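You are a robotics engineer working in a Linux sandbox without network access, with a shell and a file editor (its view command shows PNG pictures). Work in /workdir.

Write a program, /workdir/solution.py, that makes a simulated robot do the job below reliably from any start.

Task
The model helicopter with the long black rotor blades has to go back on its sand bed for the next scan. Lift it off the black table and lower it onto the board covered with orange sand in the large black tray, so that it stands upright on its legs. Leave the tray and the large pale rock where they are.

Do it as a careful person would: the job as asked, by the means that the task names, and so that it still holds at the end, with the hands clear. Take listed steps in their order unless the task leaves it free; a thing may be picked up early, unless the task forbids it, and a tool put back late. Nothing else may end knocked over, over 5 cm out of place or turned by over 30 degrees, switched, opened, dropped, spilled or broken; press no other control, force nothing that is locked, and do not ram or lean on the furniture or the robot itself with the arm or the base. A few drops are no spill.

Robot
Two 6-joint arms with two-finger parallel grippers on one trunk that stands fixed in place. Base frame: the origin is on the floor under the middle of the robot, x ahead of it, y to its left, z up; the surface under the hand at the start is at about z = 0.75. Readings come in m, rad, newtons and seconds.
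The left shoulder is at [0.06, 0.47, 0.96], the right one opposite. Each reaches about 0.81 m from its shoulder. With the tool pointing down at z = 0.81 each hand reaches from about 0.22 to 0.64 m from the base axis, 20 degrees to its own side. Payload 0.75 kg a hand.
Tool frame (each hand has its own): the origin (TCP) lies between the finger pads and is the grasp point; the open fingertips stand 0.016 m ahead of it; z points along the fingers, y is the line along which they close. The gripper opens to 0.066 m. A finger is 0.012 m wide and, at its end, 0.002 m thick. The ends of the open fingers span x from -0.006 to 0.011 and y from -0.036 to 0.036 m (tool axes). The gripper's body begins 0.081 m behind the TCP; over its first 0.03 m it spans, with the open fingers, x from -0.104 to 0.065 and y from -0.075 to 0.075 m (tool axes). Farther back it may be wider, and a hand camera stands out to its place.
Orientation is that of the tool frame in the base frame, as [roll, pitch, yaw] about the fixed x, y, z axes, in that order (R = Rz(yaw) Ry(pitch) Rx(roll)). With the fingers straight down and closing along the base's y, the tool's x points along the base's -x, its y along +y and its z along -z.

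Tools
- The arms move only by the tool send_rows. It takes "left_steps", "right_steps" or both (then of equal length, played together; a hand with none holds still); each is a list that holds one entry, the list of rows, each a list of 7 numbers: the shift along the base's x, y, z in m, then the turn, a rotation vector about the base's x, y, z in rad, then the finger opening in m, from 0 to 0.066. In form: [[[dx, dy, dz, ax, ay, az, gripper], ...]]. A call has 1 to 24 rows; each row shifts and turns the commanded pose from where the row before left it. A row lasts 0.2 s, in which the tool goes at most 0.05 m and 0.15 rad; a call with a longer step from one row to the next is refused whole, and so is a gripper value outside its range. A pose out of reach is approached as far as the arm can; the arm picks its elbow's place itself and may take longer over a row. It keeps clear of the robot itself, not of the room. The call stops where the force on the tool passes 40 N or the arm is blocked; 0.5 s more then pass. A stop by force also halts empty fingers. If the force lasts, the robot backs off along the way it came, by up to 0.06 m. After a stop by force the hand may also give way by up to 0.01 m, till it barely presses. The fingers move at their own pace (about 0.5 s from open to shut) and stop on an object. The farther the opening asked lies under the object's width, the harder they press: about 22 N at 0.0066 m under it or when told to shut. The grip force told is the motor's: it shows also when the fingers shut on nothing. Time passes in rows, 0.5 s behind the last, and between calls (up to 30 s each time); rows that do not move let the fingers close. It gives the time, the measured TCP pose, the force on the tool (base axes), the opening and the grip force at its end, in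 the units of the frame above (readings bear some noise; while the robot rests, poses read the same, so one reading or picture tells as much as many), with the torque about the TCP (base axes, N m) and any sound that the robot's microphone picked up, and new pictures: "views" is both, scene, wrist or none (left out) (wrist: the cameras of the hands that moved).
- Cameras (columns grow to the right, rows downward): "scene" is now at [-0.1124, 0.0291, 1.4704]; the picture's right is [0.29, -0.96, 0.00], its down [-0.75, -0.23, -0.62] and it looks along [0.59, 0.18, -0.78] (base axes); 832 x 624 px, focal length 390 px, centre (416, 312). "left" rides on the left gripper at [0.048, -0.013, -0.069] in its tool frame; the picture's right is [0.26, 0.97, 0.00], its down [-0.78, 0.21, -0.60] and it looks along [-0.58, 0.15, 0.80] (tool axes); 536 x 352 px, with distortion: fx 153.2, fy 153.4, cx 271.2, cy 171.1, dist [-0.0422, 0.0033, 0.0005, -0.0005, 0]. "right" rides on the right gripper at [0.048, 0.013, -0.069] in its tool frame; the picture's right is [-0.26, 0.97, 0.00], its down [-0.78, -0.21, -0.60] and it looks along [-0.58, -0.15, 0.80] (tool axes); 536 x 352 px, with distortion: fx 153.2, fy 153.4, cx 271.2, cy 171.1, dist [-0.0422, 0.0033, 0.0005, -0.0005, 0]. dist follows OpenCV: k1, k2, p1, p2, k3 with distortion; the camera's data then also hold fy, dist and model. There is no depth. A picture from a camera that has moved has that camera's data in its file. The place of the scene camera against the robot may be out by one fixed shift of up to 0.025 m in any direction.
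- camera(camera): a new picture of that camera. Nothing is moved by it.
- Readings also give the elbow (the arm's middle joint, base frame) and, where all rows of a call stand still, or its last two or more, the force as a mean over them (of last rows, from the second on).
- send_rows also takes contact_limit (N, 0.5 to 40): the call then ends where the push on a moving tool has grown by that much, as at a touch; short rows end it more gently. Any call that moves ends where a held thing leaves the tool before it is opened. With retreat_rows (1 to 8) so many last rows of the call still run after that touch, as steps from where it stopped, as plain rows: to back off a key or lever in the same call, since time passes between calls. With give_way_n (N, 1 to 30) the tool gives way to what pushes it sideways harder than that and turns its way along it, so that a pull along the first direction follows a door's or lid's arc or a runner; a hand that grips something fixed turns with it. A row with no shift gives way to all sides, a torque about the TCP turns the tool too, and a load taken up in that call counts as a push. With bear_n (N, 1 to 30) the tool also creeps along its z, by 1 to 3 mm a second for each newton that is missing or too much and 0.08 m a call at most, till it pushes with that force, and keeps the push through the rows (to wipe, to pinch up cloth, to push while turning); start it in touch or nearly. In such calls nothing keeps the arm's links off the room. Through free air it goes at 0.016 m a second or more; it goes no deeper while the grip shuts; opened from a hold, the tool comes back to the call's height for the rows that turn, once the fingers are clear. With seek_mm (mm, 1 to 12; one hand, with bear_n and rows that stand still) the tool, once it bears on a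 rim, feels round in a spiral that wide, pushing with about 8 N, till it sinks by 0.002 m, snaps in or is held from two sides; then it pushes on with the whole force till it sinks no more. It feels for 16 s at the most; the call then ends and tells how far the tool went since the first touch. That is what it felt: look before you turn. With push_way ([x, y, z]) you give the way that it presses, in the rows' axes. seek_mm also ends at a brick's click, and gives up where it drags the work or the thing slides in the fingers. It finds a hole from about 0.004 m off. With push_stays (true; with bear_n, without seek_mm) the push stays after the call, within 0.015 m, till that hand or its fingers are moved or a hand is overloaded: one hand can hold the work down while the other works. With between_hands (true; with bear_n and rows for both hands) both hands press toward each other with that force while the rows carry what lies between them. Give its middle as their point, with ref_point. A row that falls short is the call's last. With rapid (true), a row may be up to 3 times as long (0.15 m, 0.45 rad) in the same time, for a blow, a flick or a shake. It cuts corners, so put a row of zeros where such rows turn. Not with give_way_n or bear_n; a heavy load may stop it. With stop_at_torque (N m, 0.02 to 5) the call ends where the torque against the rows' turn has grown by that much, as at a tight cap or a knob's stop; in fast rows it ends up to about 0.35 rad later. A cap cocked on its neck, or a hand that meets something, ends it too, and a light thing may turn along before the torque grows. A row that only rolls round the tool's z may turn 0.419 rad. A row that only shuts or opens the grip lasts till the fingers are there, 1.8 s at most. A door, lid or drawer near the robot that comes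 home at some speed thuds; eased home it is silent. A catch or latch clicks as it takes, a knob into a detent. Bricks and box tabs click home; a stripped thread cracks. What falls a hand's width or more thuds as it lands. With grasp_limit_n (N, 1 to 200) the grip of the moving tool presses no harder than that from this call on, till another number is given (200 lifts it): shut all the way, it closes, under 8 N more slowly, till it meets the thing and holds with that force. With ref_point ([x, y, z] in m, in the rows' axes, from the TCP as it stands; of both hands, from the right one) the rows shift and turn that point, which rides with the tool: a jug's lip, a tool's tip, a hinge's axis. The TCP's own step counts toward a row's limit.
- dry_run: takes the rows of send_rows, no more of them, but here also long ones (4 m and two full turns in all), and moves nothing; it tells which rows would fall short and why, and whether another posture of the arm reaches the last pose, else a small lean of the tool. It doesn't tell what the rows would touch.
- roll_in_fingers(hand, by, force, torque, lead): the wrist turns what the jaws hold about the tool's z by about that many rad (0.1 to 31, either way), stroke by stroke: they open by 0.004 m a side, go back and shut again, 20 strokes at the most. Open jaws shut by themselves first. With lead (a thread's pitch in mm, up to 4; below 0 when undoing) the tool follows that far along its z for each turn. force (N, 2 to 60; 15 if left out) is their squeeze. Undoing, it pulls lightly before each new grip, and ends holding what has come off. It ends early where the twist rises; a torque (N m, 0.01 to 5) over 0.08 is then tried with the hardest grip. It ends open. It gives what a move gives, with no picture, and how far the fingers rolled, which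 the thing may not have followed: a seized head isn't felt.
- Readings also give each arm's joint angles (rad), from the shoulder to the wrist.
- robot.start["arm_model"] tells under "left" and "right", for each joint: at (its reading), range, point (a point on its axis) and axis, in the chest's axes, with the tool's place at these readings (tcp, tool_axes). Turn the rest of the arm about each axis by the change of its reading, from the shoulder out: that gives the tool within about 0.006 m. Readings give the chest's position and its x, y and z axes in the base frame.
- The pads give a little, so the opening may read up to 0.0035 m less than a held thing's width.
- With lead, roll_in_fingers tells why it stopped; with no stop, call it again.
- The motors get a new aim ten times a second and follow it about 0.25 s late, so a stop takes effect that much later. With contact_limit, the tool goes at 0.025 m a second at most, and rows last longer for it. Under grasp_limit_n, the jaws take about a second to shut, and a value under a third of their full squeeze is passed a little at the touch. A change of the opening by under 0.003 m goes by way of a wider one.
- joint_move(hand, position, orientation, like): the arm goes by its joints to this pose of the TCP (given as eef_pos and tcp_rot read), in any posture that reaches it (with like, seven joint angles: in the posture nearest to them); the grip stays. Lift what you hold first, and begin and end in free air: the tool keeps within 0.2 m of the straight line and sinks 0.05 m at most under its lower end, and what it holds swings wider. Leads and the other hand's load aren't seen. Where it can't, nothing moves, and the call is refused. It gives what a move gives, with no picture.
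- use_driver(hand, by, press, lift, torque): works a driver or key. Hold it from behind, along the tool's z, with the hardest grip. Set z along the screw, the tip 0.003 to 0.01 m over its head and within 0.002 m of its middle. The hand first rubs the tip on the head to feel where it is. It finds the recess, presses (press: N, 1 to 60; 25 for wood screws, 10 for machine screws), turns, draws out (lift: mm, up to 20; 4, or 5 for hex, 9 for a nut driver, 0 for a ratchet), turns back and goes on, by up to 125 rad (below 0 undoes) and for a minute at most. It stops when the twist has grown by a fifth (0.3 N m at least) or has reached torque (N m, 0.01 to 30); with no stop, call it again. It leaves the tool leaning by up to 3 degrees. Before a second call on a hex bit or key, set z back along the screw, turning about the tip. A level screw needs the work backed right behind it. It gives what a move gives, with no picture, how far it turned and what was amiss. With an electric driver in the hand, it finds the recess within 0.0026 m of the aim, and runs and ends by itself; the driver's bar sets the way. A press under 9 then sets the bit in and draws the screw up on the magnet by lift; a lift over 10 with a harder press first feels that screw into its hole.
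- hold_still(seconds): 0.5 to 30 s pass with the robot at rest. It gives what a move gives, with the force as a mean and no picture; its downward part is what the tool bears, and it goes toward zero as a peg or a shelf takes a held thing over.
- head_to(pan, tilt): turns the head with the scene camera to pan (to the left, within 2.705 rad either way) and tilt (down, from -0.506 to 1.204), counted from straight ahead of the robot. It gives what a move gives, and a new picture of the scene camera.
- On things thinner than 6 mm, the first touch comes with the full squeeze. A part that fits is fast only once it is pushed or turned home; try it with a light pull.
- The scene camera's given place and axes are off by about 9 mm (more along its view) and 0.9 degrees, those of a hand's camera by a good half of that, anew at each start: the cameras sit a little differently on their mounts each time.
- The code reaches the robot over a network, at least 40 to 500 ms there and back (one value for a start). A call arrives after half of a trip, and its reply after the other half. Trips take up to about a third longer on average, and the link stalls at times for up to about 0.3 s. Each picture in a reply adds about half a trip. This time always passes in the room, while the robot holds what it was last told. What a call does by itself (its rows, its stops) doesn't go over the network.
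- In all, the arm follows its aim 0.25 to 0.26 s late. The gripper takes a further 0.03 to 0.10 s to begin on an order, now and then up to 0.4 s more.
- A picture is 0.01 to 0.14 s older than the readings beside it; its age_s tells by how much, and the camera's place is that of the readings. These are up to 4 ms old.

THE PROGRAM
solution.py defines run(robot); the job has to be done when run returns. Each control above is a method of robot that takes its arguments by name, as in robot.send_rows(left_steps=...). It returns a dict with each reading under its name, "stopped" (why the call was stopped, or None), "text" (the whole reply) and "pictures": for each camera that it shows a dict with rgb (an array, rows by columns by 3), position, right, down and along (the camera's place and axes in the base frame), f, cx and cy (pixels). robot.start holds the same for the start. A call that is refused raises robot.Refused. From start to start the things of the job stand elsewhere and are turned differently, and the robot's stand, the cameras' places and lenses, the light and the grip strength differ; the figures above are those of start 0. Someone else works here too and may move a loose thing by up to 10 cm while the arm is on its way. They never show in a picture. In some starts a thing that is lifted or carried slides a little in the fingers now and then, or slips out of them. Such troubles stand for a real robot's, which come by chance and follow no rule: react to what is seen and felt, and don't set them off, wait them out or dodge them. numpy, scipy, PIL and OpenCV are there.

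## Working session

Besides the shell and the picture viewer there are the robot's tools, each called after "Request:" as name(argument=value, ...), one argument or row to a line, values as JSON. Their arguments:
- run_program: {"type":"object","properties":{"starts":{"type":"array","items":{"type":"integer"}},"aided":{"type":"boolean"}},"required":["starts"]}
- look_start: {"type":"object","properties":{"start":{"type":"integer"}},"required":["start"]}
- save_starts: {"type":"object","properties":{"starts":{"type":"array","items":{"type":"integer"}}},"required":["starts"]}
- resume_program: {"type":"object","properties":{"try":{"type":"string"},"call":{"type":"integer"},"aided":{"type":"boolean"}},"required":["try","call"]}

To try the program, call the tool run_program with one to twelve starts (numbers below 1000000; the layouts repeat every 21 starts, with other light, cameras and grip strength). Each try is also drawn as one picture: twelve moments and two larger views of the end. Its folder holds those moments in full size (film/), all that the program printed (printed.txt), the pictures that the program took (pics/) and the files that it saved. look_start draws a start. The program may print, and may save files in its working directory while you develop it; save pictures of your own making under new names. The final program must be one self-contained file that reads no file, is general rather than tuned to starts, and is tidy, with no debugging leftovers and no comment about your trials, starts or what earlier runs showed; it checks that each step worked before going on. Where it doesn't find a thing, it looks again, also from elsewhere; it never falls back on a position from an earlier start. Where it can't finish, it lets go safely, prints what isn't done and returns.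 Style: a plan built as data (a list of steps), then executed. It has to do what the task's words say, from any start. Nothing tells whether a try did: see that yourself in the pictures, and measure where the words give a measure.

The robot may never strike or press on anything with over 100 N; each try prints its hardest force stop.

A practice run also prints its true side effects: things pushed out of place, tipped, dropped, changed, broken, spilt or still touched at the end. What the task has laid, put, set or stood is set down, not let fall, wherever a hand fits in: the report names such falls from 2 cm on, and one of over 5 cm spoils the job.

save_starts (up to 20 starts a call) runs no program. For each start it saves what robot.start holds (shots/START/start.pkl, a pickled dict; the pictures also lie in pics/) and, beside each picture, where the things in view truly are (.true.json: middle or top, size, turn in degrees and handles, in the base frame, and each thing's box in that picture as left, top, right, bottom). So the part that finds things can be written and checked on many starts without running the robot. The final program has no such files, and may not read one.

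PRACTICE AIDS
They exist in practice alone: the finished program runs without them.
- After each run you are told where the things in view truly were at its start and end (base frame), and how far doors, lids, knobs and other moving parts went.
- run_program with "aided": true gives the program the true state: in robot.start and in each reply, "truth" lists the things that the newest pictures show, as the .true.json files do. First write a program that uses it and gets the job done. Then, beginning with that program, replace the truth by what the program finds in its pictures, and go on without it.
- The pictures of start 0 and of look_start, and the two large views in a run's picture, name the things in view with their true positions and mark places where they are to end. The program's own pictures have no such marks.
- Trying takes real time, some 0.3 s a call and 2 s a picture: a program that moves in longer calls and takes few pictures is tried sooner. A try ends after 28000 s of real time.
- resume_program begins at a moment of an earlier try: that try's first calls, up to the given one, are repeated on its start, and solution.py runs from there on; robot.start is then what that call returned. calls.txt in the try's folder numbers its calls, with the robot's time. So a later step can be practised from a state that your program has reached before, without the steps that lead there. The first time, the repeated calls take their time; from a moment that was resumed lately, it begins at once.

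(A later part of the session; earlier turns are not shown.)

View /workdir/pics/z0.png

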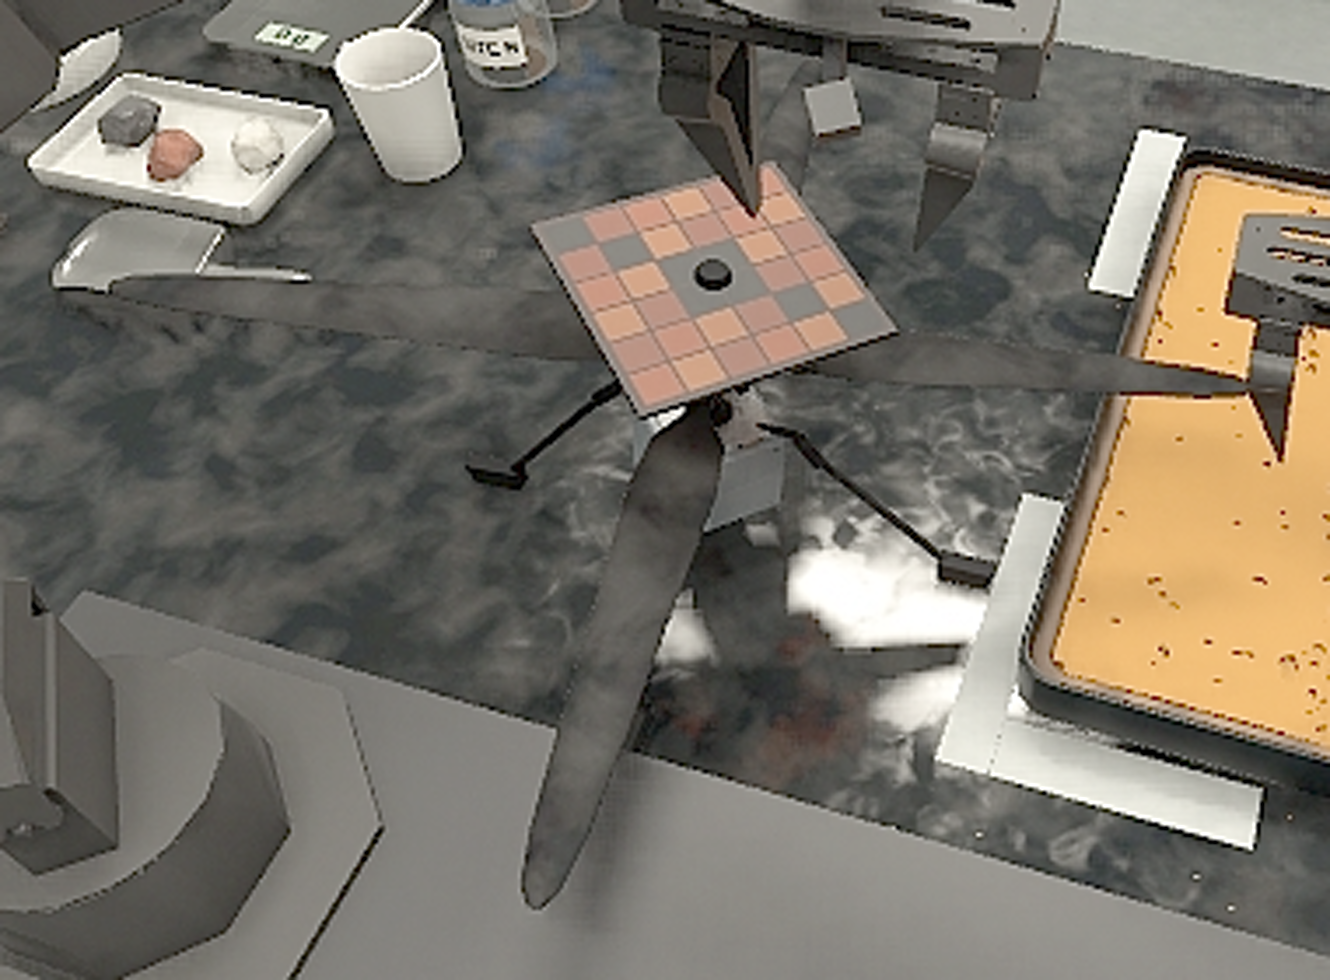

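View /workdir/pics/sheet0.png

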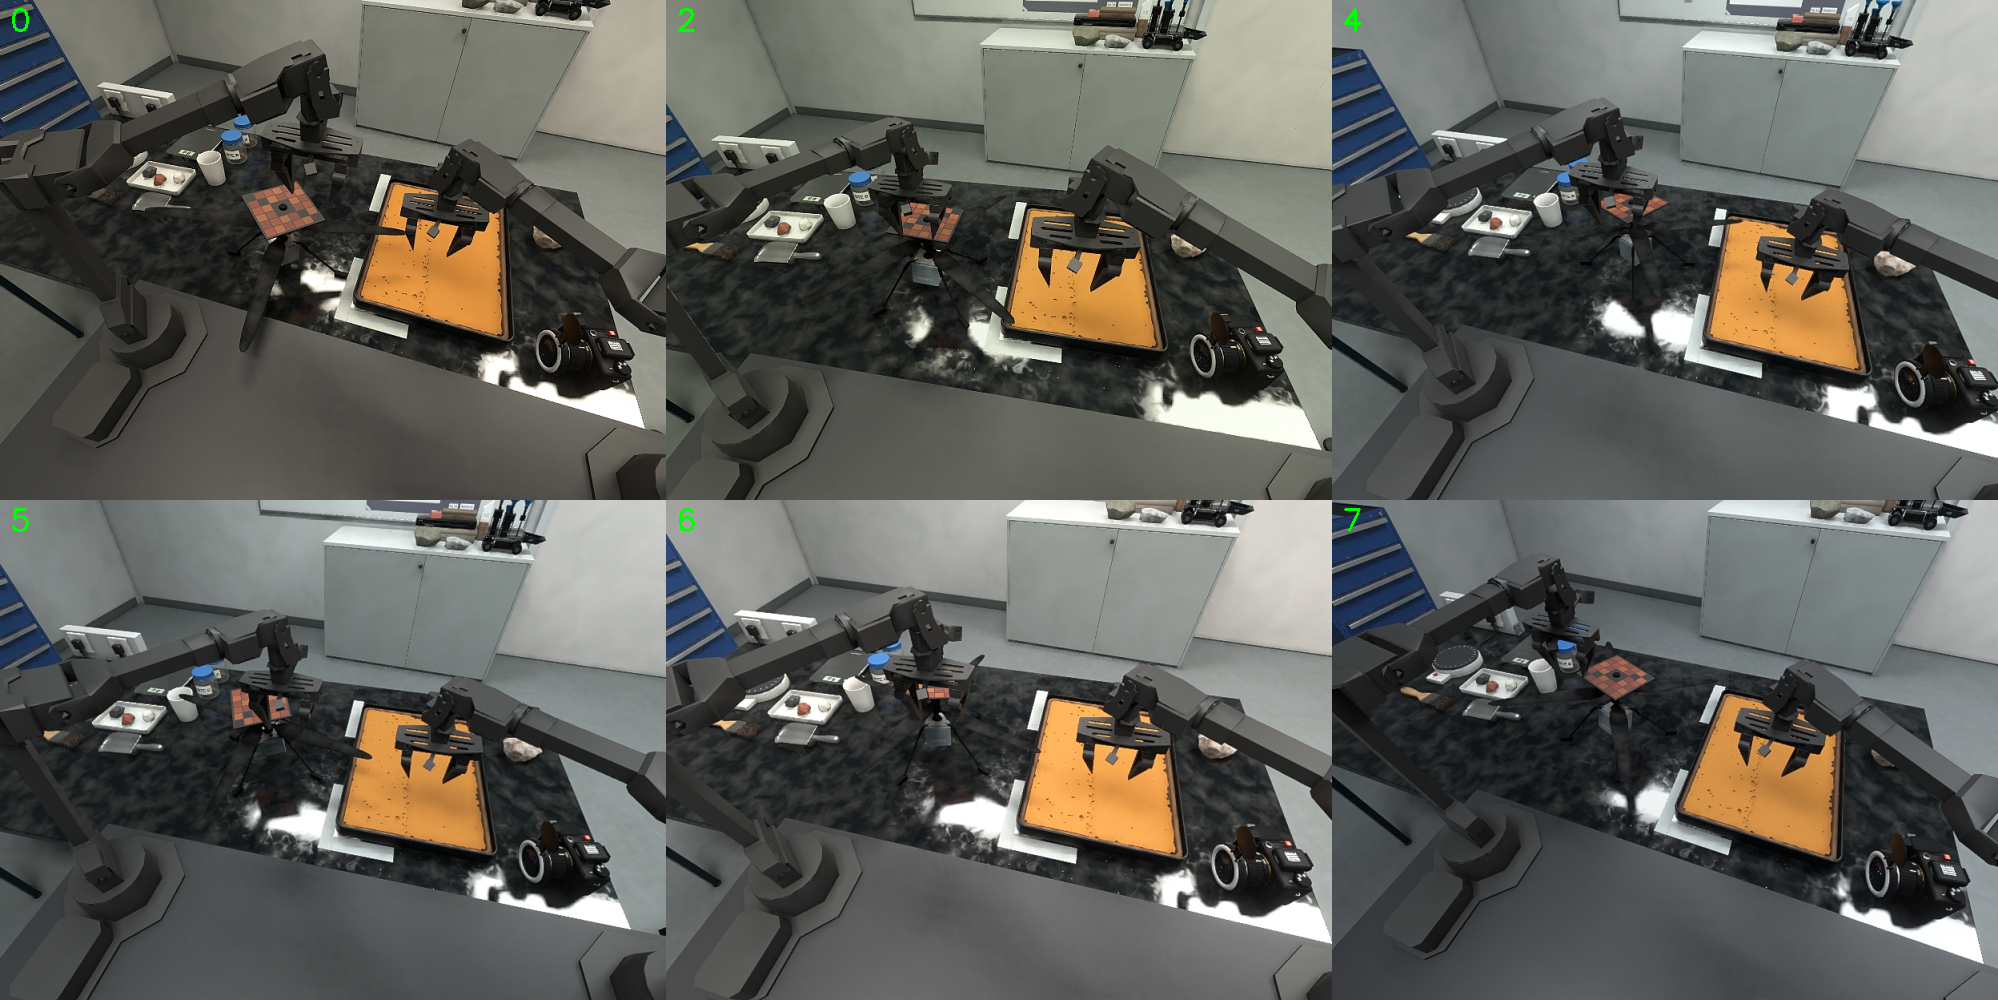

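```bash
cd /workdir; python3 -c "
import cv2,pickle,os,numpy as np,json
for s in (7,13,14,17):
    for c in ('left','right','scene'):
        for t in json.load(open(f'shots/{s}/pics/000_{c}.true.json'))['things']:
            if t['name'] in('rotor switch','model helicopter'): print(s,c,t)
ims=[]
for s in (2,9,15,18):
    im=cv2.imread(f'shots/{s}/pics/000_left.png'); im=(255*(im/255.)**0.6).astype('uint8'); im=cv2.resize(im,None,fx=1.7,fy=1.7,interpolation=cv2.INTER_CUBIC); cv2.putText(im,str(s),(10,30),0,1,(0,255,0),2); ims.append(im)
cv2.imwrite('pics/w.png',np.vstack([np.hstack(ims[:2]),np.hstack(ims[2:])]))
"
```

```text
7 left {'name': 'model helicopter', 'centre': [0.523, 0.401, 0.869], 'size': [0.263, 0.263, 0.239], 'yaw': -111.0, 'tilt': 0, 'foot_top_z': [0.75, 0.989], 'box': [170, 36, 315, 221]}
7 left {'name': 'rotor switch', 'centre': [0.549, 0.396, 0.869], 'handles': [[0.549, 0.396, 0.87]], 'moves': 'slides', 'axis': [-0.36, -0.93, -0.09], 'now': 0.0, 'shut_open': [0.0, 0.012]}
7 right {'name': 'model helicopter', 'centre': [0.523, 0.401, 0.869], 'size': [0.263, 0.263, 0.239], 'yaw': -111.0, 'tilt': 0, 'foot_top_z': [0.75, 0.989], 'box': [465, 35, 552, 168]}
7 right {'name': 'rotor switch', 'centre': [0.549, 0.396, 0.869], 'handles': [[0.549, 0.396, 0.87]], 'moves': 'slides', 'axis': [-0.36, -0.93, -0.09], 'now': 0.0, 'shut_open': [0.0, 0.012], 'box': [537, 156, 549, 162]}
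7 scene {'name': 'model helicopter', 'centre': [0.523, 0.401, 0.869], 'size': [0.263, 0.263, 0.239], 'yaw': -111.0, 'tilt': 0, 'foot_top_z': [0.75, 0.989], 'box': [284, 193, 432, 353]}
7 scene {'name': 'rotor switch', 'centre': [0.549, 0.396, 0.869], 'handles': [[0.549, 0.396, 0.87]], 'moves': 'slides', 'axis': [-0.36, -0.93, -0.09], 'now': 0.0, 'shut_open': [0.0, 0.012]}
13 left {'name': 'model helicopter', 'centre': [0.383, 0.354, 0.869], 'size': [0.263, 0.263, 0.239], 'yaw': 157.0, 'tilt': 0, 'foot_top_z': [0.75, 0.989], 'box': [98, -23, 347, 180]}
13 left {'name': 'rotor switch', 'centre': [0.377, 0.328, 0.869], 'handles': [[0.377, 0.328, 0.87]], 'moves': 'slides', 'axis': [-0.92, 0.39, -0.09], 'now': 0.0, 'shut_open': [0.0, 0.012]}
13 right {'name': 'model helicopter', 'centre': [0.383, 0.354, 0.869], 'size': [0.263, 0.263, 0.239], 'yaw': 157.0, 'tilt': 0, 'foot_top_z': [0.75, 0.989], 'box': [369, -22, 552, 126]}
13 right {'name': 'rotor switch', 'centre': [0.377, 0.328, 0.869], 'handles': [[0.377, 0.328, 0.87]], 'moves': 'slides', 'axis': [-0.92, 0.39, -0.09], 'now': 0.0, 'shut_open': [0.0, 0.012], 'box': [494, 79, 508, 87]}
13 scene {'name': 'model helicopter', 'centre': [0.383, 0.354, 0.869], 'size': [0.263, 0.263, 0.239], 'yaw': 157.0, 'tilt': 0, 'foot_top_z': [0.75, 0.989], 'box': [294, 179, 449, 351]}
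13 scene {'name': 'rotor switch', 'centre': [0.377, 0.328, 0.869], 'handles': [[0.377, 0.328, 0.87]], 'moves': 'slides', 'axis': [-0.92, 0.39, -0.09], 'now': 0.0, 'shut_open': [0.0, 0.012]}
14 left {'name': 'model helicopter', 'centre': [0.403, 0.291, 0.869], 'size': [0.263, 0.263, 0.239], 'yaw': -19.0, 'tilt': 0, 'foot_top_z': [0.75, 0.989], 'box': [226, 64, 347, 218]}
14 left {'name': 'rotor switch', 'centre': [0.407, 0.317, 0.869], 'handles': [[0.407, 0.317, 0.87]], 'moves': 'slides', 'axis': [0.94, -0.32, -0.09], 'now': 0.0, 'shut_open': [0.0, 0.012]}
14 right {'name': 'model helicopter', 'centre': [0.403, 0.291, 0.869], 'size': [0.263, 0.263, 0.239], 'yaw': -19.0, 'tilt': 0, 'foot_top_z': [0.75, 0.989], 'box': [342, -23, 552, 175]}
14 right {'name': 'rotor switch', 'centre': [0.407, 0.317, 0.869], 'handles': [[0.407, 0.317, 0.87]], 'moves': 'slides', 'axis': [0.94, -0.32, -0.09], 'now': 0.0, 'shut_open': [0.0, 0.012], 'box': [507, 82, 518, 87]}
14 scene {'name': 'model helicopter', 'centre': [0.403, 0.291, 0.869], 'size': [0.263, 0.263, 0.239], 'yaw': -19.0, 'tilt': 0, 'foot_top_z': [0.75, 0.989], 'box': [306, 219, 445, 373]}
14 scene {'name': 'rotor switch', 'centre': [0.407, 0.317, 0.869], 'handles': [[0.407, 0.317, 0.87]], 'moves': 'slides', 'axis': [0.94, -0.32, -0.09], 'now': 0.0, 'shut_open': [0.0, 0.012]}
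17 left {'name': 'model helicopter', 'centre': [0.432, 0.343, 0.869], 'size': [0.263, 0.263, 0.239], 'yaw': 174.0, 'tilt': 0, 'foot_top_z': [0.75, 0.989], 'box': [85, -21, 385, 189]}
17 left {'name': 'rotor switch', 'centre': [0.434, 0.317, 0.869], 'handles': [[0.434, 0.317, 0.87]], 'moves': 'slides', 'axis': [-0.99, 0.1, -0.09], 'now': 0.0, 'shut_open': [0.0, 0.012]}
17 right {'name': 'model helicopter', 'centre': [0.432, 0.343, 0.869], 'size': [0.263, 0.263, 0.239], 'yaw': 174.0, 'tilt': 0, 'foot_top_z': [0.75, 0.989], 'box': [433, -6, 552, 150]}
17 right {'name': 'rotor switch', 'centre': [0.434, 0.317, 0.869], 'handles': [[0.434, 0.317, 0.87]], 'moves': 'slides', 'axis': [-0.99, 0.1, -0.09], 'now': 0.0, 'shut_open': [0.0, 0.012], 'box': [546, 109, 551, 115]}
17 scene {'name': 'model helicopter', 'centre': [0.432, 0.343, 0.869], 'size': [0.263, 0.263, 0.239], 'yaw': 174.0, 'tilt': 0, 'foot_top_z': [0.75, 0.989], 'box': [320, 247, 464, 405]}
17 scene {'name': 'rotor switch', 'centre': [0.434, 0.317, 0.869], 'handles': [[0.434, 0.317, 0.87]], 'moves': 'slides', 'axis': [-0.99, 0.1, -0.09], 'now': 0.0, 'shut_open': [0.0, 0.012]}
```

View /workdir/pics/w.png

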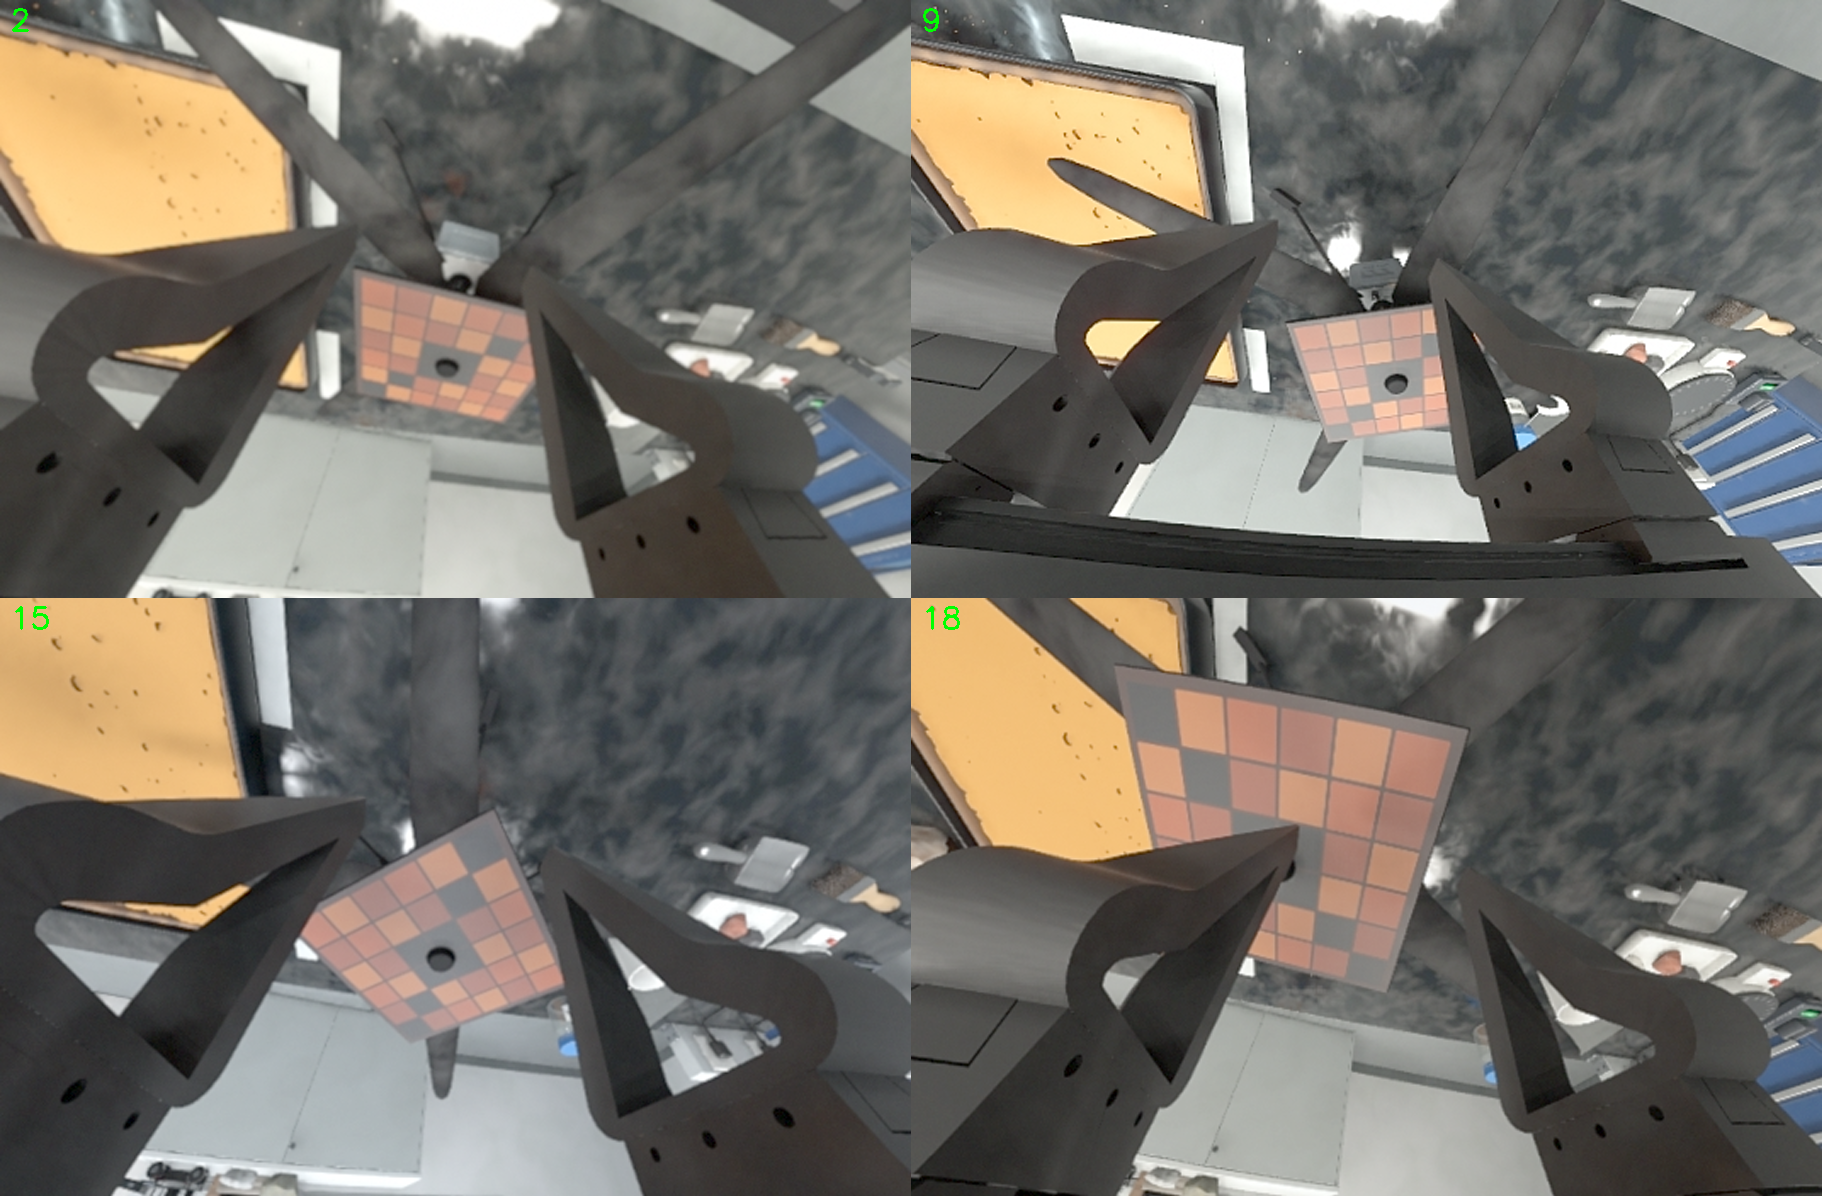

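```bash
mkdir -p /workdir/dev; cd /workdir; cat > dev/kin.py <<'E'
import numpy as np, pickle
from scipy.spatial.transform import Rotation as Rot
from scipy.optimize import least_squares
J=[0,1,3,4,5,6]
class Arm:
    def __init__(s,start,hand):
        m=start['arm_model'][hand]
        C=np.array(start['chest axes']).T; c=np.array(start['chest position'])
        s.at=np.array(m['at']); s.rng=np.array(m['range'])
        s.pt=np.array(m['point'])@C.T+c; s.ax=np.array(m['axis'])@C.T
        s.p=C@np.array(m['tcp'])+c; s.R=Rot.from_matrix(C@np.array(m['tool_axes']).T).as_matrix()
    def fk(s,q,pts=False):
        R=np.eye(3); t=np.zeros(3); P=[]
        for j in J:
            P.append(R@s.pt[j]+t)
            r=Rot.from_rotvec(s.ax[j]/np.linalg.norm(s.ax[j])*(q[j]-s.at[j])).as_matrix()
            t=t+R@(s.pt[j]-r@s.pt[j]); R=R@r
        if pts: return R@s.p+t,R@s.R,np.array(P)
        return R@s.p+t,R@s.R
    def ik(s,p,R,q0):
        def f(x):
            q=np.zeros(7); q[J]=x
            a,b=s.fk(q)
            return np.r_[a-p,0.2*Rot.from_matrix(b@R.T).as_rotvec()]
        lo,hi=s.rng[J].T
        r=least_squares(f,np.clip(np.array(q0)[J],lo+1e-3,hi-1e-3),bounds=(lo,hi))
        q=np.zeros(7); q[J]=r.x
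        return q,np.linalg.norm(r.fun)
def tool(heading,pitch,roll=0):
    # heading about z, pitch below horizontal (deg); roll 0: tool x downward
    R0=np.array([[0,0,1.],[0,1,0],[-1,0,0]])
    return (Rot.from_euler('ZY',[heading,pitch],degrees=True).as_matrix()@R0@Rot.from_euler('z',roll,degrees=True).as_matrix())
E
cat > dev/t1.py <<'E'
import sys; sys.path.insert(0,'dev')
from kin import *
np.set_printoptions(precision=3,suppress=True,linewidth=160)
st=pickle.load(open('shots/0/start.pkl','rb'))
A=Arm(st,'left')
print(tool(0,90)); print(A.fk(np.zeros(7),True))
for p,h,pi in [((0.38,0.33,0.95),-20,0),((0.38,0.33,0.95),-20,20),((0.38,0.33,0.95),25,10),((0.38,0.33,0.95),-65,10),((0.55,0.33,0.95),-60,10),((0.55,0.33,0.95),30,10),((0.52,-0.094,0.97),-90,10),((0.52,-0.094,0.97),-75,10),((0.47,-0.144,0.97),-90,10),((0.47,-0.144,0.97),-75,10),((0.47,-0.144,1.04),-80,10),((0.47,-0.144,1.0),-80,40),((0.38,0.33,0.83),-20,10)]:
    q,e=A.ik(np.array(p),tool(h,pi),[0.5,0,0,2,0,-0.8,0])
    print(p,h,pi,q,round(e,4),A.fk(q,True)[2][[2,4]].ravel())
E
python3 dev/t1.py
```

```text
[[-1.  0.  0.]
 [ 0.  1.  0.]
 [-0.  0. -1.]]
(array([0.119, 0.47 , 1.76 ]), array([[ 1.   ,  0.001, -0.001],
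       [-0.001,  1.   ,  0.   ],
       [ 0.001, -0.   ,  1.   ]]), array([[0.06 , 0.47 , 0.912],
       [0.06 , 0.47 , 0.96 ],
       [0.12 , 0.47 , 1.26 ],
       [0.12 , 0.47 , 1.46 ],
       [0.12 , 0.47 , 1.56 ],
       [0.119, 0.47 , 1.665]]))
(0.38, 0.33, 0.95) -20 0 [ 0.497  0.16   0.     2.835  0.149 -1.426 -0.022] 0.0 [0.154 0.419 1.247 0.192 0.398 0.95 ]
(0.38, 0.33, 0.95) -20 20 [ 0.486 -0.219  0.     2.761  0.22  -0.629 -0.132] 0.0 [0.054 0.473 1.266 0.204 0.394 1.018]
(0.38, 0.33, 0.95) 25 10 [ 1.005  0.185  0.     2.43   1.548 -1.355 -0.536] 0.0 [0.121 0.374 1.244 0.202 0.247 0.985]
(0.38, 0.33, 0.95) -65 10 [-0.161  0.134  0.     2.519 -1.409 -1.287  0.489] 0.0 [0.158 0.486 1.25  0.297 0.508 0.985]
(0.55, 0.33, 0.95) -60 10 [-0.078  0.46   0.     1.924 -1.362 -1.139  0.751] 0.0 [0.246 0.484 1.203 0.452 0.5   0.985]
(0.55, 0.33, 0.95) 30 10 [ 0.641  0.473  0.     1.897  1.398 -1.163 -0.772] 0.0 [0.212 0.356 1.2   0.38  0.232 0.985]
(0.52, -0.094, 0.97) -90 10 [ 0.673  1.074  0.     0.65  -1.672 -0.884  1.514] 0.0 [0.288 0.288 1.051 0.52  0.103 1.005]
(0.52, -0.094, 0.97) -75 10 [ 0.74   0.89   0.     1.013 -1.374 -0.571  1.226] 0.0 [0.26  0.287 1.103 0.469 0.096 1.005]
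(0.47, -0.144, 0.97) -90 10 [ 0.794  1.049  0.     0.701 -1.639 -0.764  1.494] 0.0 [0.263 0.263 1.058 0.47  0.053 1.005]
(0.47, -0.144, 0.97) -75 10 [ 0.868  0.896  0.     1.002 -1.291 -0.453  1.179] 0.0 [0.235 0.263 1.101 0.419 0.046 1.005]
(0.47, -0.144, 1.04) -80 10 [ 0.841  0.859  0.     0.834 -1.708 -0.552  1.623] 0.0 [0.237 0.272 1.111 0.436 0.05  1.075]
(0.47, -0.144, 1.0) -80 40 [ 0.882  1.108  0.     0.196 -2.7   -1.031  2.573] 0.0141 [0.247 0.242 1.041 0.431 0.019 1.12 ]
(0.38, 0.33, 0.83) -20 10 [ 0.494  0.694  0.     2.732  0.144 -1.678  0.04 ] 0.0 [0.269 0.357 1.153 0.195 0.397 0.865]
```

```bash
cd /workdir; cat > dev/lib.py <<'E'
import numpy as np, pickle, cv2
from scipy.spatial.transform import Rotation as Rot
np.set_printoptions(precision=4,suppress=True,linewidth=170)
def tool(heading,pitch,roll=0):
    R0=np.array([[0,0,1.],[0,1,0],[-1,0,0]])
    return (Rot.from_euler('ZY',[heading,pitch],degrees=True).as_matrix()@R0@Rot.from_euler('z',roll,degrees=True).as_matrix())
class Dev:
    def __init__(s,robot):
        s.r=robot; s.last=robot.start; s.log=[]; s.grip={'left':0.066,'right':0.066}
    def pose(s,h):
        return np.array(s.last[h+'_eef_pos']),Rot.from_euler('xyz',s.last[h+'_tcp_rot']).as_matrix()
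    def note(s,tag,rep,h='left'):
        if 'left_eef_pos' in rep: s.last=rep
        s.log.append((tag,dict(rep)))
        print(tag,'t',rep.get('time_s'),rep.get('stopped'),rep.get(h+'_eef_pos'),rep.get(h+'_tcp_rot'),'F',rep.get(h+'_ft_force'),'w',rep.get(h+'_grip_width'),rep.get(h+'_grip_force'),'q',rep.get(h+'_joint angles'))
        return rep
    def go(s,h,p,R,step=0.02,rstep=0.1,views=None,tag='go',**kw):
        p0,R0=s.pose(h)
        d=np.array(p)-p0; w=Rot.from_matrix(R@R0.T).as_rotvec()
        n=int(max(1,np.ceil(np.linalg.norm(d)/step),np.ceil(np.linalg.norm(w)/rstep)))
        rows=[[*(d/n),*(w/n),s.grip[h]] for _ in range(n)]
        while rows:
            c,rows=rows[:24],rows[24:]
            a={h+'_steps':[[list(map(float,r)) for r in c]]}
            if views and not rows: a['views']=views
            rep=s.note(tag,s.r.send_rows(**a,**kw),h)
            if rep['stopped']: break
        p1,R1=s.pose(h)
        print('    err mm',(p1-p)*1e3,'deg',np.degrees(Rot.from_matrix(R1@R.T).as_rotvec()))
        return rep
    def cam(s,c,tag='cam'):
        rep=s.r.camera(camera=c); s.log.append((tag,dict(rep))); return rep
    def save(s):
        pickle.dump((s.r.start,s.log),open('log.pkl','wb'))
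E
cat > dev/ex1.py <<'E'
def run(robot):
    D=Dev(robot)
    try:
        T={t['name']:t for t in robot.start['truth']} if isinstance(robot.start['truth'],list) else robot.start['truth']
        print(type(robot.start['truth']))
        c=np.array([0.5,0.302,0])
        D.go('right',[0.33,-0.15,1.1],tool(0,90))
        D.go('right',[0.42,0.02,1.02],tool(65,20),views='wrist')
        D.go('left',[0.40,0.30,1.13],tool(0,90),views='both')
        D.go('left',[0.47,0.30,1.06],tool(0,90),views='both')
        D.go('left',[0.38,0.30,1.10],tool(0,20),views='both')
        for z in (1.03,1.0,0.97,0.94,0.91,0.89):
            D.go('left',[0.39,0.30,z],tool(0,20),views='both')
        D.cam('right')
        D.go('left',[0.39,0.30,0.93],tool(0,0),views='both')
        D.go('left',[0.39,0.30,0.97],tool(0,0),views='both')
        D.cam('right')
        D.go('left',[0.39,0.30,1.0],tool(0,0),views='both')
        print(D.last['text'])
        print(robot.dry_run(left_steps=[[[0,0,0.1,0,0,0,0.066],[0.6,0,0,0,0,0,0.066]]]))
    finally: D.save()
E
cat dev/lib.py dev/ex1.py > solution.py
```

```text
(no output)
```

Request:
run_program(
  starts=[2],
  aided=true,
)

```text
start 2: the program ran to its end; ended at 25 s after 17 calls; force stops 0; side effects: none; picture: runs/002_start2/film.png
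truly, at the start (base frame, m): model helicopter middle [0.489, 0.311, 0.869], turned -89.0 degrees; sandy wooden board top [0.607, -0.094, 0.767], turned -91.0 degrees; upper rotor middle [0.498, 0.304, 0.927], turned to 0.0 degrees (shut 0.0, open 360.0); lower rotor middle [0.494, 0.307, 0.897], turned to -0.0 degrees (shut 0.0, open 360.0); tape strip middle [0.329, 0.025, 0.75], turned -90.0 degrees; tape strip middle [0.413, 0.117, 0.75], turned 0.0 degrees; lens flap middle [0.349, -0.341, 0.9], turned to 170.0 degrees (shut 0.0, open 170.0)
truly, at the end (base frame, m): model helicopter middle [0.49, 0.31, 0.869], turned -89.0 degrees; upper rotor middle [0.498, 0.303, 0.927], turned to 114.2 degrees (shut 0.0, open 360.0); lower rotor middle [0.495, 0.306, 0.897], turned to 0.1 degrees (shut 0.0, open 360.0); tape strip middle [0.329, 0.025, 0.75], turned -90.0 degrees; tape strip middle [0.413, 0.117, 0.75], turned 0.0 degrees; wooden board middle [0.607, -0.094, 0.768], turned -91.0 degrees; black tray middle [0.607, -0.094, 0.772], turned -91.0 degrees; lens flap middle [0.349, -0.341, 0.9], turned to 170.0 degrees (shut 0.0, open 170.0)
truly, parts that move: upper rotor turns from 0 (shut) to 360 (open) degrees: 0 at the start, 0 to 114.4 on the way, 114.2 at the end; lower rotor turns from 0 (shut) to 360 (open) degrees: -0 at the start, -0 to 0.1 on the way, 0.1 at the end; lens flap turns from 0 (shut) to 170 (open) degrees: 170 at the start, 170 to 170 on the way, 170 at the end; zoom ring turns from 0 (shut) to 70 (open) degrees: 0 at the start, 0 to 0 on the way, 0 at the end; shutter button slides from 0 (shut) to 2 (open) mm: -0 at the start, -0 to -0 on the way, -0 at the end; mode dial turns from 0 (shut) to 120 (open) degrees: 0 at the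 start, 0 to 0 on the way, 0 at the end; battery lid turns from 0 (shut) to 110 (open) degrees: -0 at the start, -0 to -0 on the way, -0 at the end; camera power switch slides from 0 (shut) to 10 (open) mm: 0 at the start, 0 to 0 on the way, 0 at the end
   err mm [-1.   2.8 -0.9] deg [ 0.4828 -0.1445  0.1146]
time_s: 24.6
left_eef_pos: [0.389, 0.3028, 0.9991]
left_tcp_rot: [1.279, 1.562, 1.281]
left_ft_force: [3.8, -2.3, -10.5]
left_wrist_torque: [-0.03, -0.28, 0.1]
left_grip_width: 0.0659
left_grip_force: 0.1
left_joint angles: [0.915, 0.012, 0.0, 2.611, -2.161, 1.265, 2.709]
left_elbow: [0.0986, 0.4206, 1.2594]
right_eef_pos: [0.4181, 0.015, 1.0272]
right_tcp_rot: [3.091, 1.229, -2.028]
right_ft_force: [-3.3, -4.2, 3.0]
right_wrist_torque: [-0.05, -0.05, -0.08]
right_grip_width: 0.0662
right_grip_force: 0.1
right_joint angles: [0.831, 0.325, 0.0, 1.698, 1.843, 0.328, -1.957]
right_elbow: [0.1628, -0.3586, 1.2249]
left joints allow a turn about the tool's z of: [5.76, -0.349]
chest position: [-0.0001, 0.0, 0.9601]
chest axes: [[1.0, 0.0, 0.0], [0.0, 1.0, 0.0], [0.0, 0.0, 1.0]]
head pan, tilt: [0.157, 0.763]
{'stopped': None, 'text': 'left hand would fall short: row 2 (row 2: the arm is stretched; short by 0.167 m and 0.0 rad; no clear posture reaches the last pose from here)', 'left hand would fall short': 'row 2 (row 2: the arm is stretched; short by 0.167 m and 0.0 rad; no clear posture reaches the last pose from here)', 'truth': [{'name': 'model helicopter', 'centre': [0.49, 0.31, 0.869], 'size': [0.263, 0.263, 0.239], 'yaw': -89.0, 'tilt': 0, 'foot_top_z': [0.75, 0.989]}, {'name': 'upper rotor', 'centre': [0.498, 0.303, 0.927], 'moves': 'turns', 'axis': [-0.11, 0.09, -0.99], 'pivot': [0.498, 0.303, 0.927], 'now': 114.2, 'shut_open': [0.0, 360.0]}, {'name': 'lower rotor',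 'centre': [0.495, 0.306, 0.897], 'moves': 'turns', 'axis': [0.11, -0.09, 0.99], 'pivot': [0.495, 0.306, 0.897], 'now': 0.1, 'shut_open': [0.0, 360.0]}, {'name': 'tape strip', 'centre': [0.329, 0.025, 0.75], 'size': [0.152, 0.038, 0.001], 'yaw': -90.0, 'tilt': 0, 'foot_top_z': [0.75, 0.751]}, {'name': 'tape strip', 'centre': [0.413, 0.117, 0.75], 'size': [0.205, 0.032, 0.001], 'yaw': 0.0, 'tilt': 0, 'foot_top_z': [0.75, 0.751]}, {'name': 'wooden board', 'centre': [0.607, -0.094, 0.768], 'size': [0.372, 0.498, 0.028], 'yaw': -91.0, 'tilt': 0, 'foot_top_z': [0.754, 0.782]}, {'name': 'black tray', 'centre': [0.607, -0.094, 0.772], 'size': [0.386, 0.512, 0.043], 'yaw': -91.0, 'tilt': 0, 'foot_top_z': [0.75, 0.794]}, {'name': 'lens flap', 'centre': [0.349, -0.341, 0.9], 'handles': [[0.349, -0.34, 0.936]], 'moves': 'turns', 'axis': [0.98, 0.17, 0.0], 'pivot': [0.35, -0.346, 0.853], 'now': 170.0, 'shut_open': [0.0, 170.0]}], 'pictures': {}}
```

```bash
cd /workdir; ls runs/002_start2 runs/002_start2/pics | head -80; cut -c1-260 runs/002_start2/printed.txt | head -40
```

```text
runs/002_start2:
calls.txt
film
film.png
log.pkl
pics
printed.txt
solution.py

runs/002_start2/pics:
000_left.json
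000_left.png
000_right.json
000_right.png
000_scene.json
000_scene.png
002_right.json
002_right.png
004_left.json
004_left.png
004_scene.json
004_scene.png
005_left.json
005_left.png
005_scene.json
005_scene.png
006_left.json
006_left.png
006_scene.json
006_scene.png
007_left.json
007_left.png
007_scene.json
007_scene.png
008_left.json
008_left.png
008_scene.json
008_scene.png
009_left.json
009_left.png
009_scene.json
009_scene.png
010_left.json
010_left.png
010_scene.json
010_scene.png
011_left.json
011_left.png
011_scene.json
011_scene.png
012_left.json
012_left.png
012_scene.json
012_scene.png
013_right.json
013_right.png
014_left.json
014_left.png
014_scene.json
014_scene.png
015_left.json
015_left.png
015_scene.json
015_scene.png
016_right.json
016_right.png
017_left.json
017_left.png
017_scene.json
017_scene.png
<class 'list'>
go t 2.0 None [0.332, -0.1469, 1.095] [-3.133, -0.01, 3.142] F [14.2, 18.9, 10.2] w 0.0662 0.0 q [0.869, 0.246, 0.0, 1.129, 0.003, 1.78, 0.869]
    err mm [ 2.   3.1 -5. ] deg [-0.4924  0.5729  0.0258]
go t 6.2 None [0.4158, 0.014, 1.0264] [3.098, 1.22, -2.021] F [-11.3, -10.1, 2.2] w 0.0662 0.1 q [0.834, 0.318, 0.0, 1.705, 1.827, 0.323, -1.943]
    err mm [-4.2 -6.   6.4] deg [0.2777 0.816  1.5516]
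go t 8.0 None [0.3993, 0.2985, 1.1315] [-3.138, 0.0, 3.14] F [-14.0, 5.3, -11.4] w 0.0659 0.2 q [0.466, 0.105, 0.0, 1.199, 0.003, 1.836, 0.464]
    err mm [-0.7 -1.5  1.5] deg [-0.2058  0.0002 -0.0913]
go t 9.9 None [0.4672, 0.3021, 1.0595] [-3.14, -0.007, 3.14] F [-15.4, 5.6, -6.9] w 0.0659 0.2 q [0.389, 0.291, 0.0, 1.183, 0.005, 1.676, 0.387]
    err mm [-2.8  2.1 -0.5] deg [-0.0909  0.4011 -0.0909]
go t 13.3 None [0.3865, 0.2966, 1.0968] [3.121, 1.22, 3.115] F [9.6, -8.0, 1.7] w 0.0659 0.1 q [0.894, -0.405, 0.0, 2.293, -1.379, 0.838, 1.681]
    err mm [ 6.5 -3.4 -3.2] deg [ 0.4058  0.0938 -0.4153]
go t 14.9 None [0.3877, 0.3026, 1.0394] [-3.081, 1.239, -3.084] F [-1.1, -2.4, 5.7] w 0.0659 0.2 q [0.874, -0.319, 0.0, 2.45, -1.637, 0.81, 2.054]
    err mm [-2.3  2.6  9.4] deg [-1.1301 -1.022   0.0271]
go t 16.0 None [0.39, 0.3002, 0.9991] [3.133, 1.224, 3.138] F [2.4, -0.3, 6.0] w 0.0659 0.1 q [0.876, -0.204, 0.0, 2.498, -1.761, 0.833, 2.239]
    err mm [ 0.   0.2 -0.9] deg [ 0.1676 -0.1303  0.257 ]
go t 17.1 None [0.3897, 0.2987, 0.9707] [-3.141, 1.216, 3.135] F [-0.2, -2.2, 6.3] w 0.0659 0.0 q [0.874, -0.119, 0.0, 2.538, -1.876, 0.848, 2.403]
    err mm [-0.3 -1.3  0.7] deg [-0.0106  0.3284 -0.4096]
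go t 18.3 None [0.3891, 0.3016, 0.9403] [3.141, 1.229, -3.14] F [1.9, -0.7, 6.4] w 0.0659 0.1 q [0.874, -0.005, 0.0, 2.576, -1.993, 0.916, 2.592]
    err mm [-0.9  1.6  0.3] deg [ 0.0118 -0.4165  0.1232]
go t 19.4 None [0.3904, 0.2999, 0.9092] [-3.14, 1.22, -3.135] F [2.2, -2.1, 6.7] w 0.0659 0.0 q [0.874, 0.126, 0.0, 2.581, -2.073, 0.97, 2.737]
    err mm [ 0.4 -0.1 -0.8] deg [-0.0316  0.099   0.292 ]
go t 20.3 None [0.3896, 0.2994, 0.8899] [3.14, 1.222, 3.14] F [3.1, -2.1, 6.4] w 0.0659 0.1 q [0.876, 0.211, 0.0, 2.588, -2.129, 1.018, 2.833]
    err mm [-0.4 -0.6 -0.1] deg [ 0.0312 -0.0155 -0.0055]
go t 22.0 None [0.39, 0.3011, 0.9283] [2.595, 1.557, 2.597] F [0.9, 1.9, 6.6] w 0.0659 0.1 q [0.915, 0.33, 0.0, 2.611, -2.213, 1.436, 2.972]
    err mm [ 0.   1.1 -1.7] deg [0.4102 0.6757 0.1146]
go t 23.3 None [0.3912, 0.2989, 0.9626] [1.733, 1.555, 1.73] F [3.8, -5.5, -10.3] w 0.0659 0.0 q [0.913, 0.178, 0.0, 2.611, -2.201, 1.354, 2.843]
    err mm [ 1.2 -1.1 -7.4] deg [ 0.8934  0.1448 -0.1719]
go t 24.6 None [0.389, 0.3028, 0.9991] [1.279, 1.562, 1.281] F [3.8, -2.3, -10.5] w 0.0659 0.1 q [0.915, 0.012, 0.0, 2.611, -2.161, 1.265, 2.709]
    err mm [-1.   2.8 -0.9] deg [ 0.4828 -0.1445  0.1146]
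time_s: 24.6
left_eef_pos: [0.389, 0.3028, 0.9991]
left_tcp_rot: [1.279, 1.562, 1.281]
left_ft_force: [3.8, -2.3, -10.5]
left_wrist_torque: [-0.03, -0.28, 0.1]
left_grip_width: 0.0659
left_grip_force: 0.1
left_joint angles: [0.915, 0.012, 0.0, 2.611, -2.161, 1.265, 2.709]
left_elbow: [0.0986, 0.4206, 1.2594]
right_eef_pos: [0.4181, 0.015, 1.0272]
right_tcp_rot: [3.091, 1.229, -2.028]
```

View /workdir/runs/002_start2/film.png

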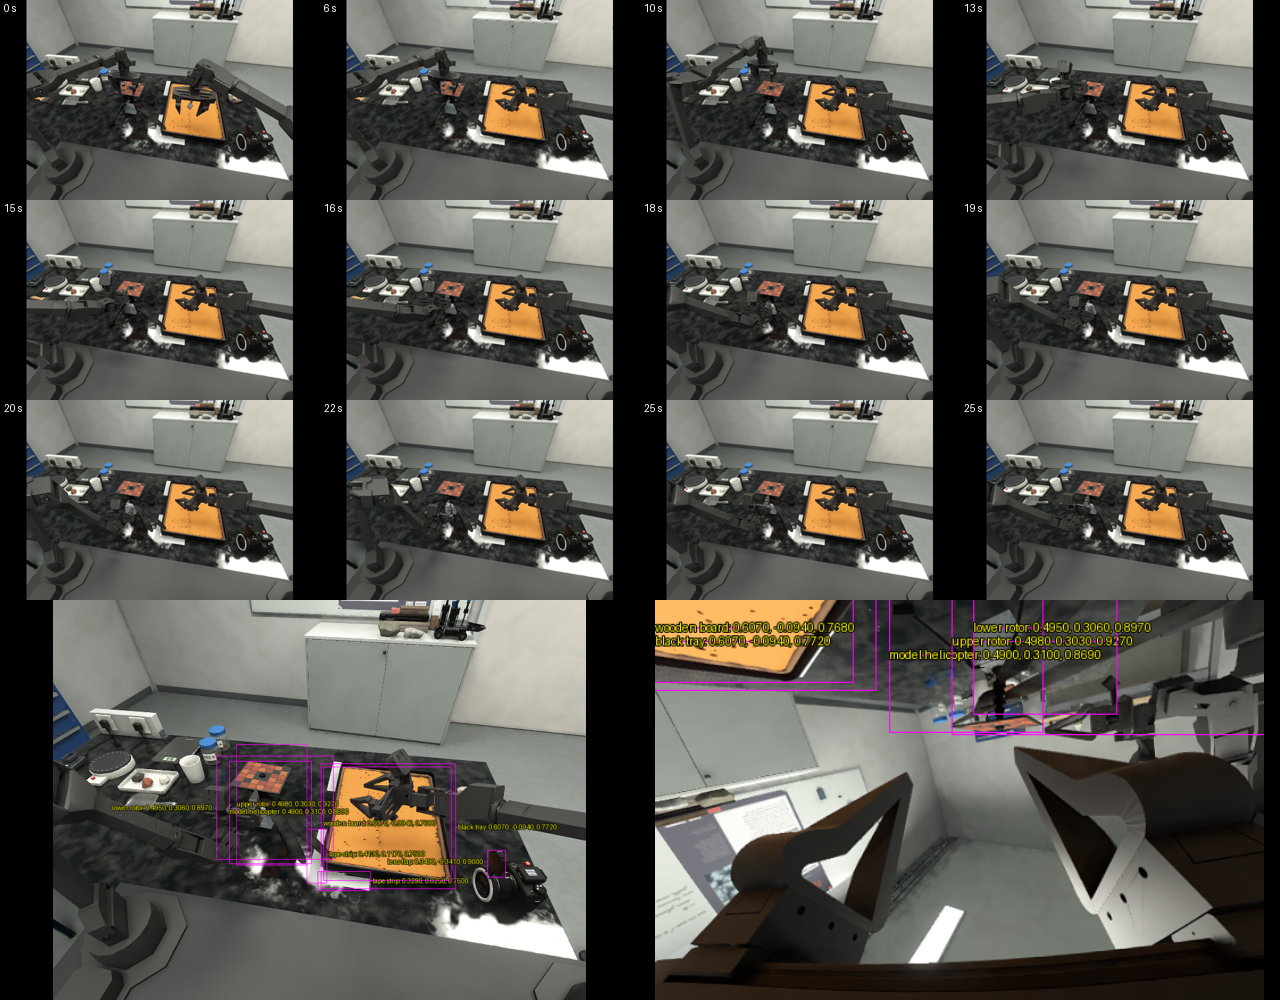

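```bash
cd /workdir; cat > dev/mont.py <<'E'
import sys,cv2,numpy as np
# mont.py out cols scale gamma flip crop(x0,y0,x1,y1|-) files...
out,cols,sc,g,flip,crop=sys.argv[1:7]; cols=int(cols); sc=float(sc); ims=[]
for f in sys.argv[7:]:
    im=cv2.imread(f)
    if crop!='-':
        x0,y0,x1,y1=map(int,crop.split(',')); im=im[y0:y1,x0:x1]
    if flip=='1': im=im[::-1,::-1]
    im=(255*(im/255.)**float(g)).astype('uint8')
    im=cv2.resize(im,None,fx=sc,fy=sc,interpolation=cv2.INTER_CUBIC if sc>1 else cv2.INTER_AREA)
    cv2.putText(im,'/'.join(x for x in f.split('/') if x not in('runs','pics','film'))[:-4],(5,16),0,0.5,(0,255,0),1); ims.append(im)
h=max(i.shape[0] for i in ims); w=max(i.shape[1] for i in ims)
ims=[cv2.copyMakeBorder(i,0,h-i.shape[0],0,w-i.shape[1],0) for i in ims]
while len(ims)%cols: ims.append(ims[0]*0)
cv2.imwrite(out,np.vstack([np.hstack(ims[i:i+cols]) for i in range(0,len(ims),cols)]))
E
P=runs/002_start2/pics
python3 dev/mont.py pics/m.png 3 2.0 0.55 1 130,0,430,220 $P/00[789]_left.png $P/01[012]_left.png $P/01[457]_left.png
python3 -c "
import pickle
s,l=pickle.load(open('runs/002_start2/log.pkl','rb'))
for t,r in l:
    print(r.get('time_s'),[x['now'] for x in r.get('truth',[]) if 'rotor' in x['name']],list(r['pictures']))
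print(l[-1][1].keys())
"
```

```text
2.0 [0.0, -0.0] []
6.2 [0.0, -0.0] ['right']
8.0 [0.0, -0.0] ['scene', 'left']
9.9 [0.0, -0.0] ['scene', 'left']
13.3 [0.0, -0.0] ['scene', 'left']
14.9 [0.0, -0.0, 0.0] ['scene', 'left']
16.0 [0.0, -0.0, 0.0] ['scene', 'left']
17.1 [0.0, -0.0] ['scene', 'left']
18.3 [41.1, 0.0] ['scene', 'left']
19.4 [0.1, 114.4] ['scene', 'left']
20.3 [0.1, 114.2] ['scene', 'left']
None [0.1, 114.2] ['right']
22.0 [114.2, 0.1] ['scene', 'left']
23.3 [114.2, 0.1] ['scene', 'left']
None [114.2, 0.1] ['right']
24.6 [114.2, 0.1] ['scene', 'left']
dict_keys(['stopped', 'text', 'time_s', 'left_eef_pos', 'left_tcp_rot', 'left_ft_force', 'left_wrist_torque', 'left_grip_width', 'left_grip_force', 'left_joint angles', 'left_elbow', 'right_eef_pos', 'right_tcp_rot', 'right_ft_force', 'right_wrist_torque', 'right_grip_width', 'right_grip_force', 'right_joint angles', 'right_elbow', "left joints allow a turn about the tool's z of", 'chest position', 'chest axes', 'head pan, tilt', 'truth', 'pictures'])
```

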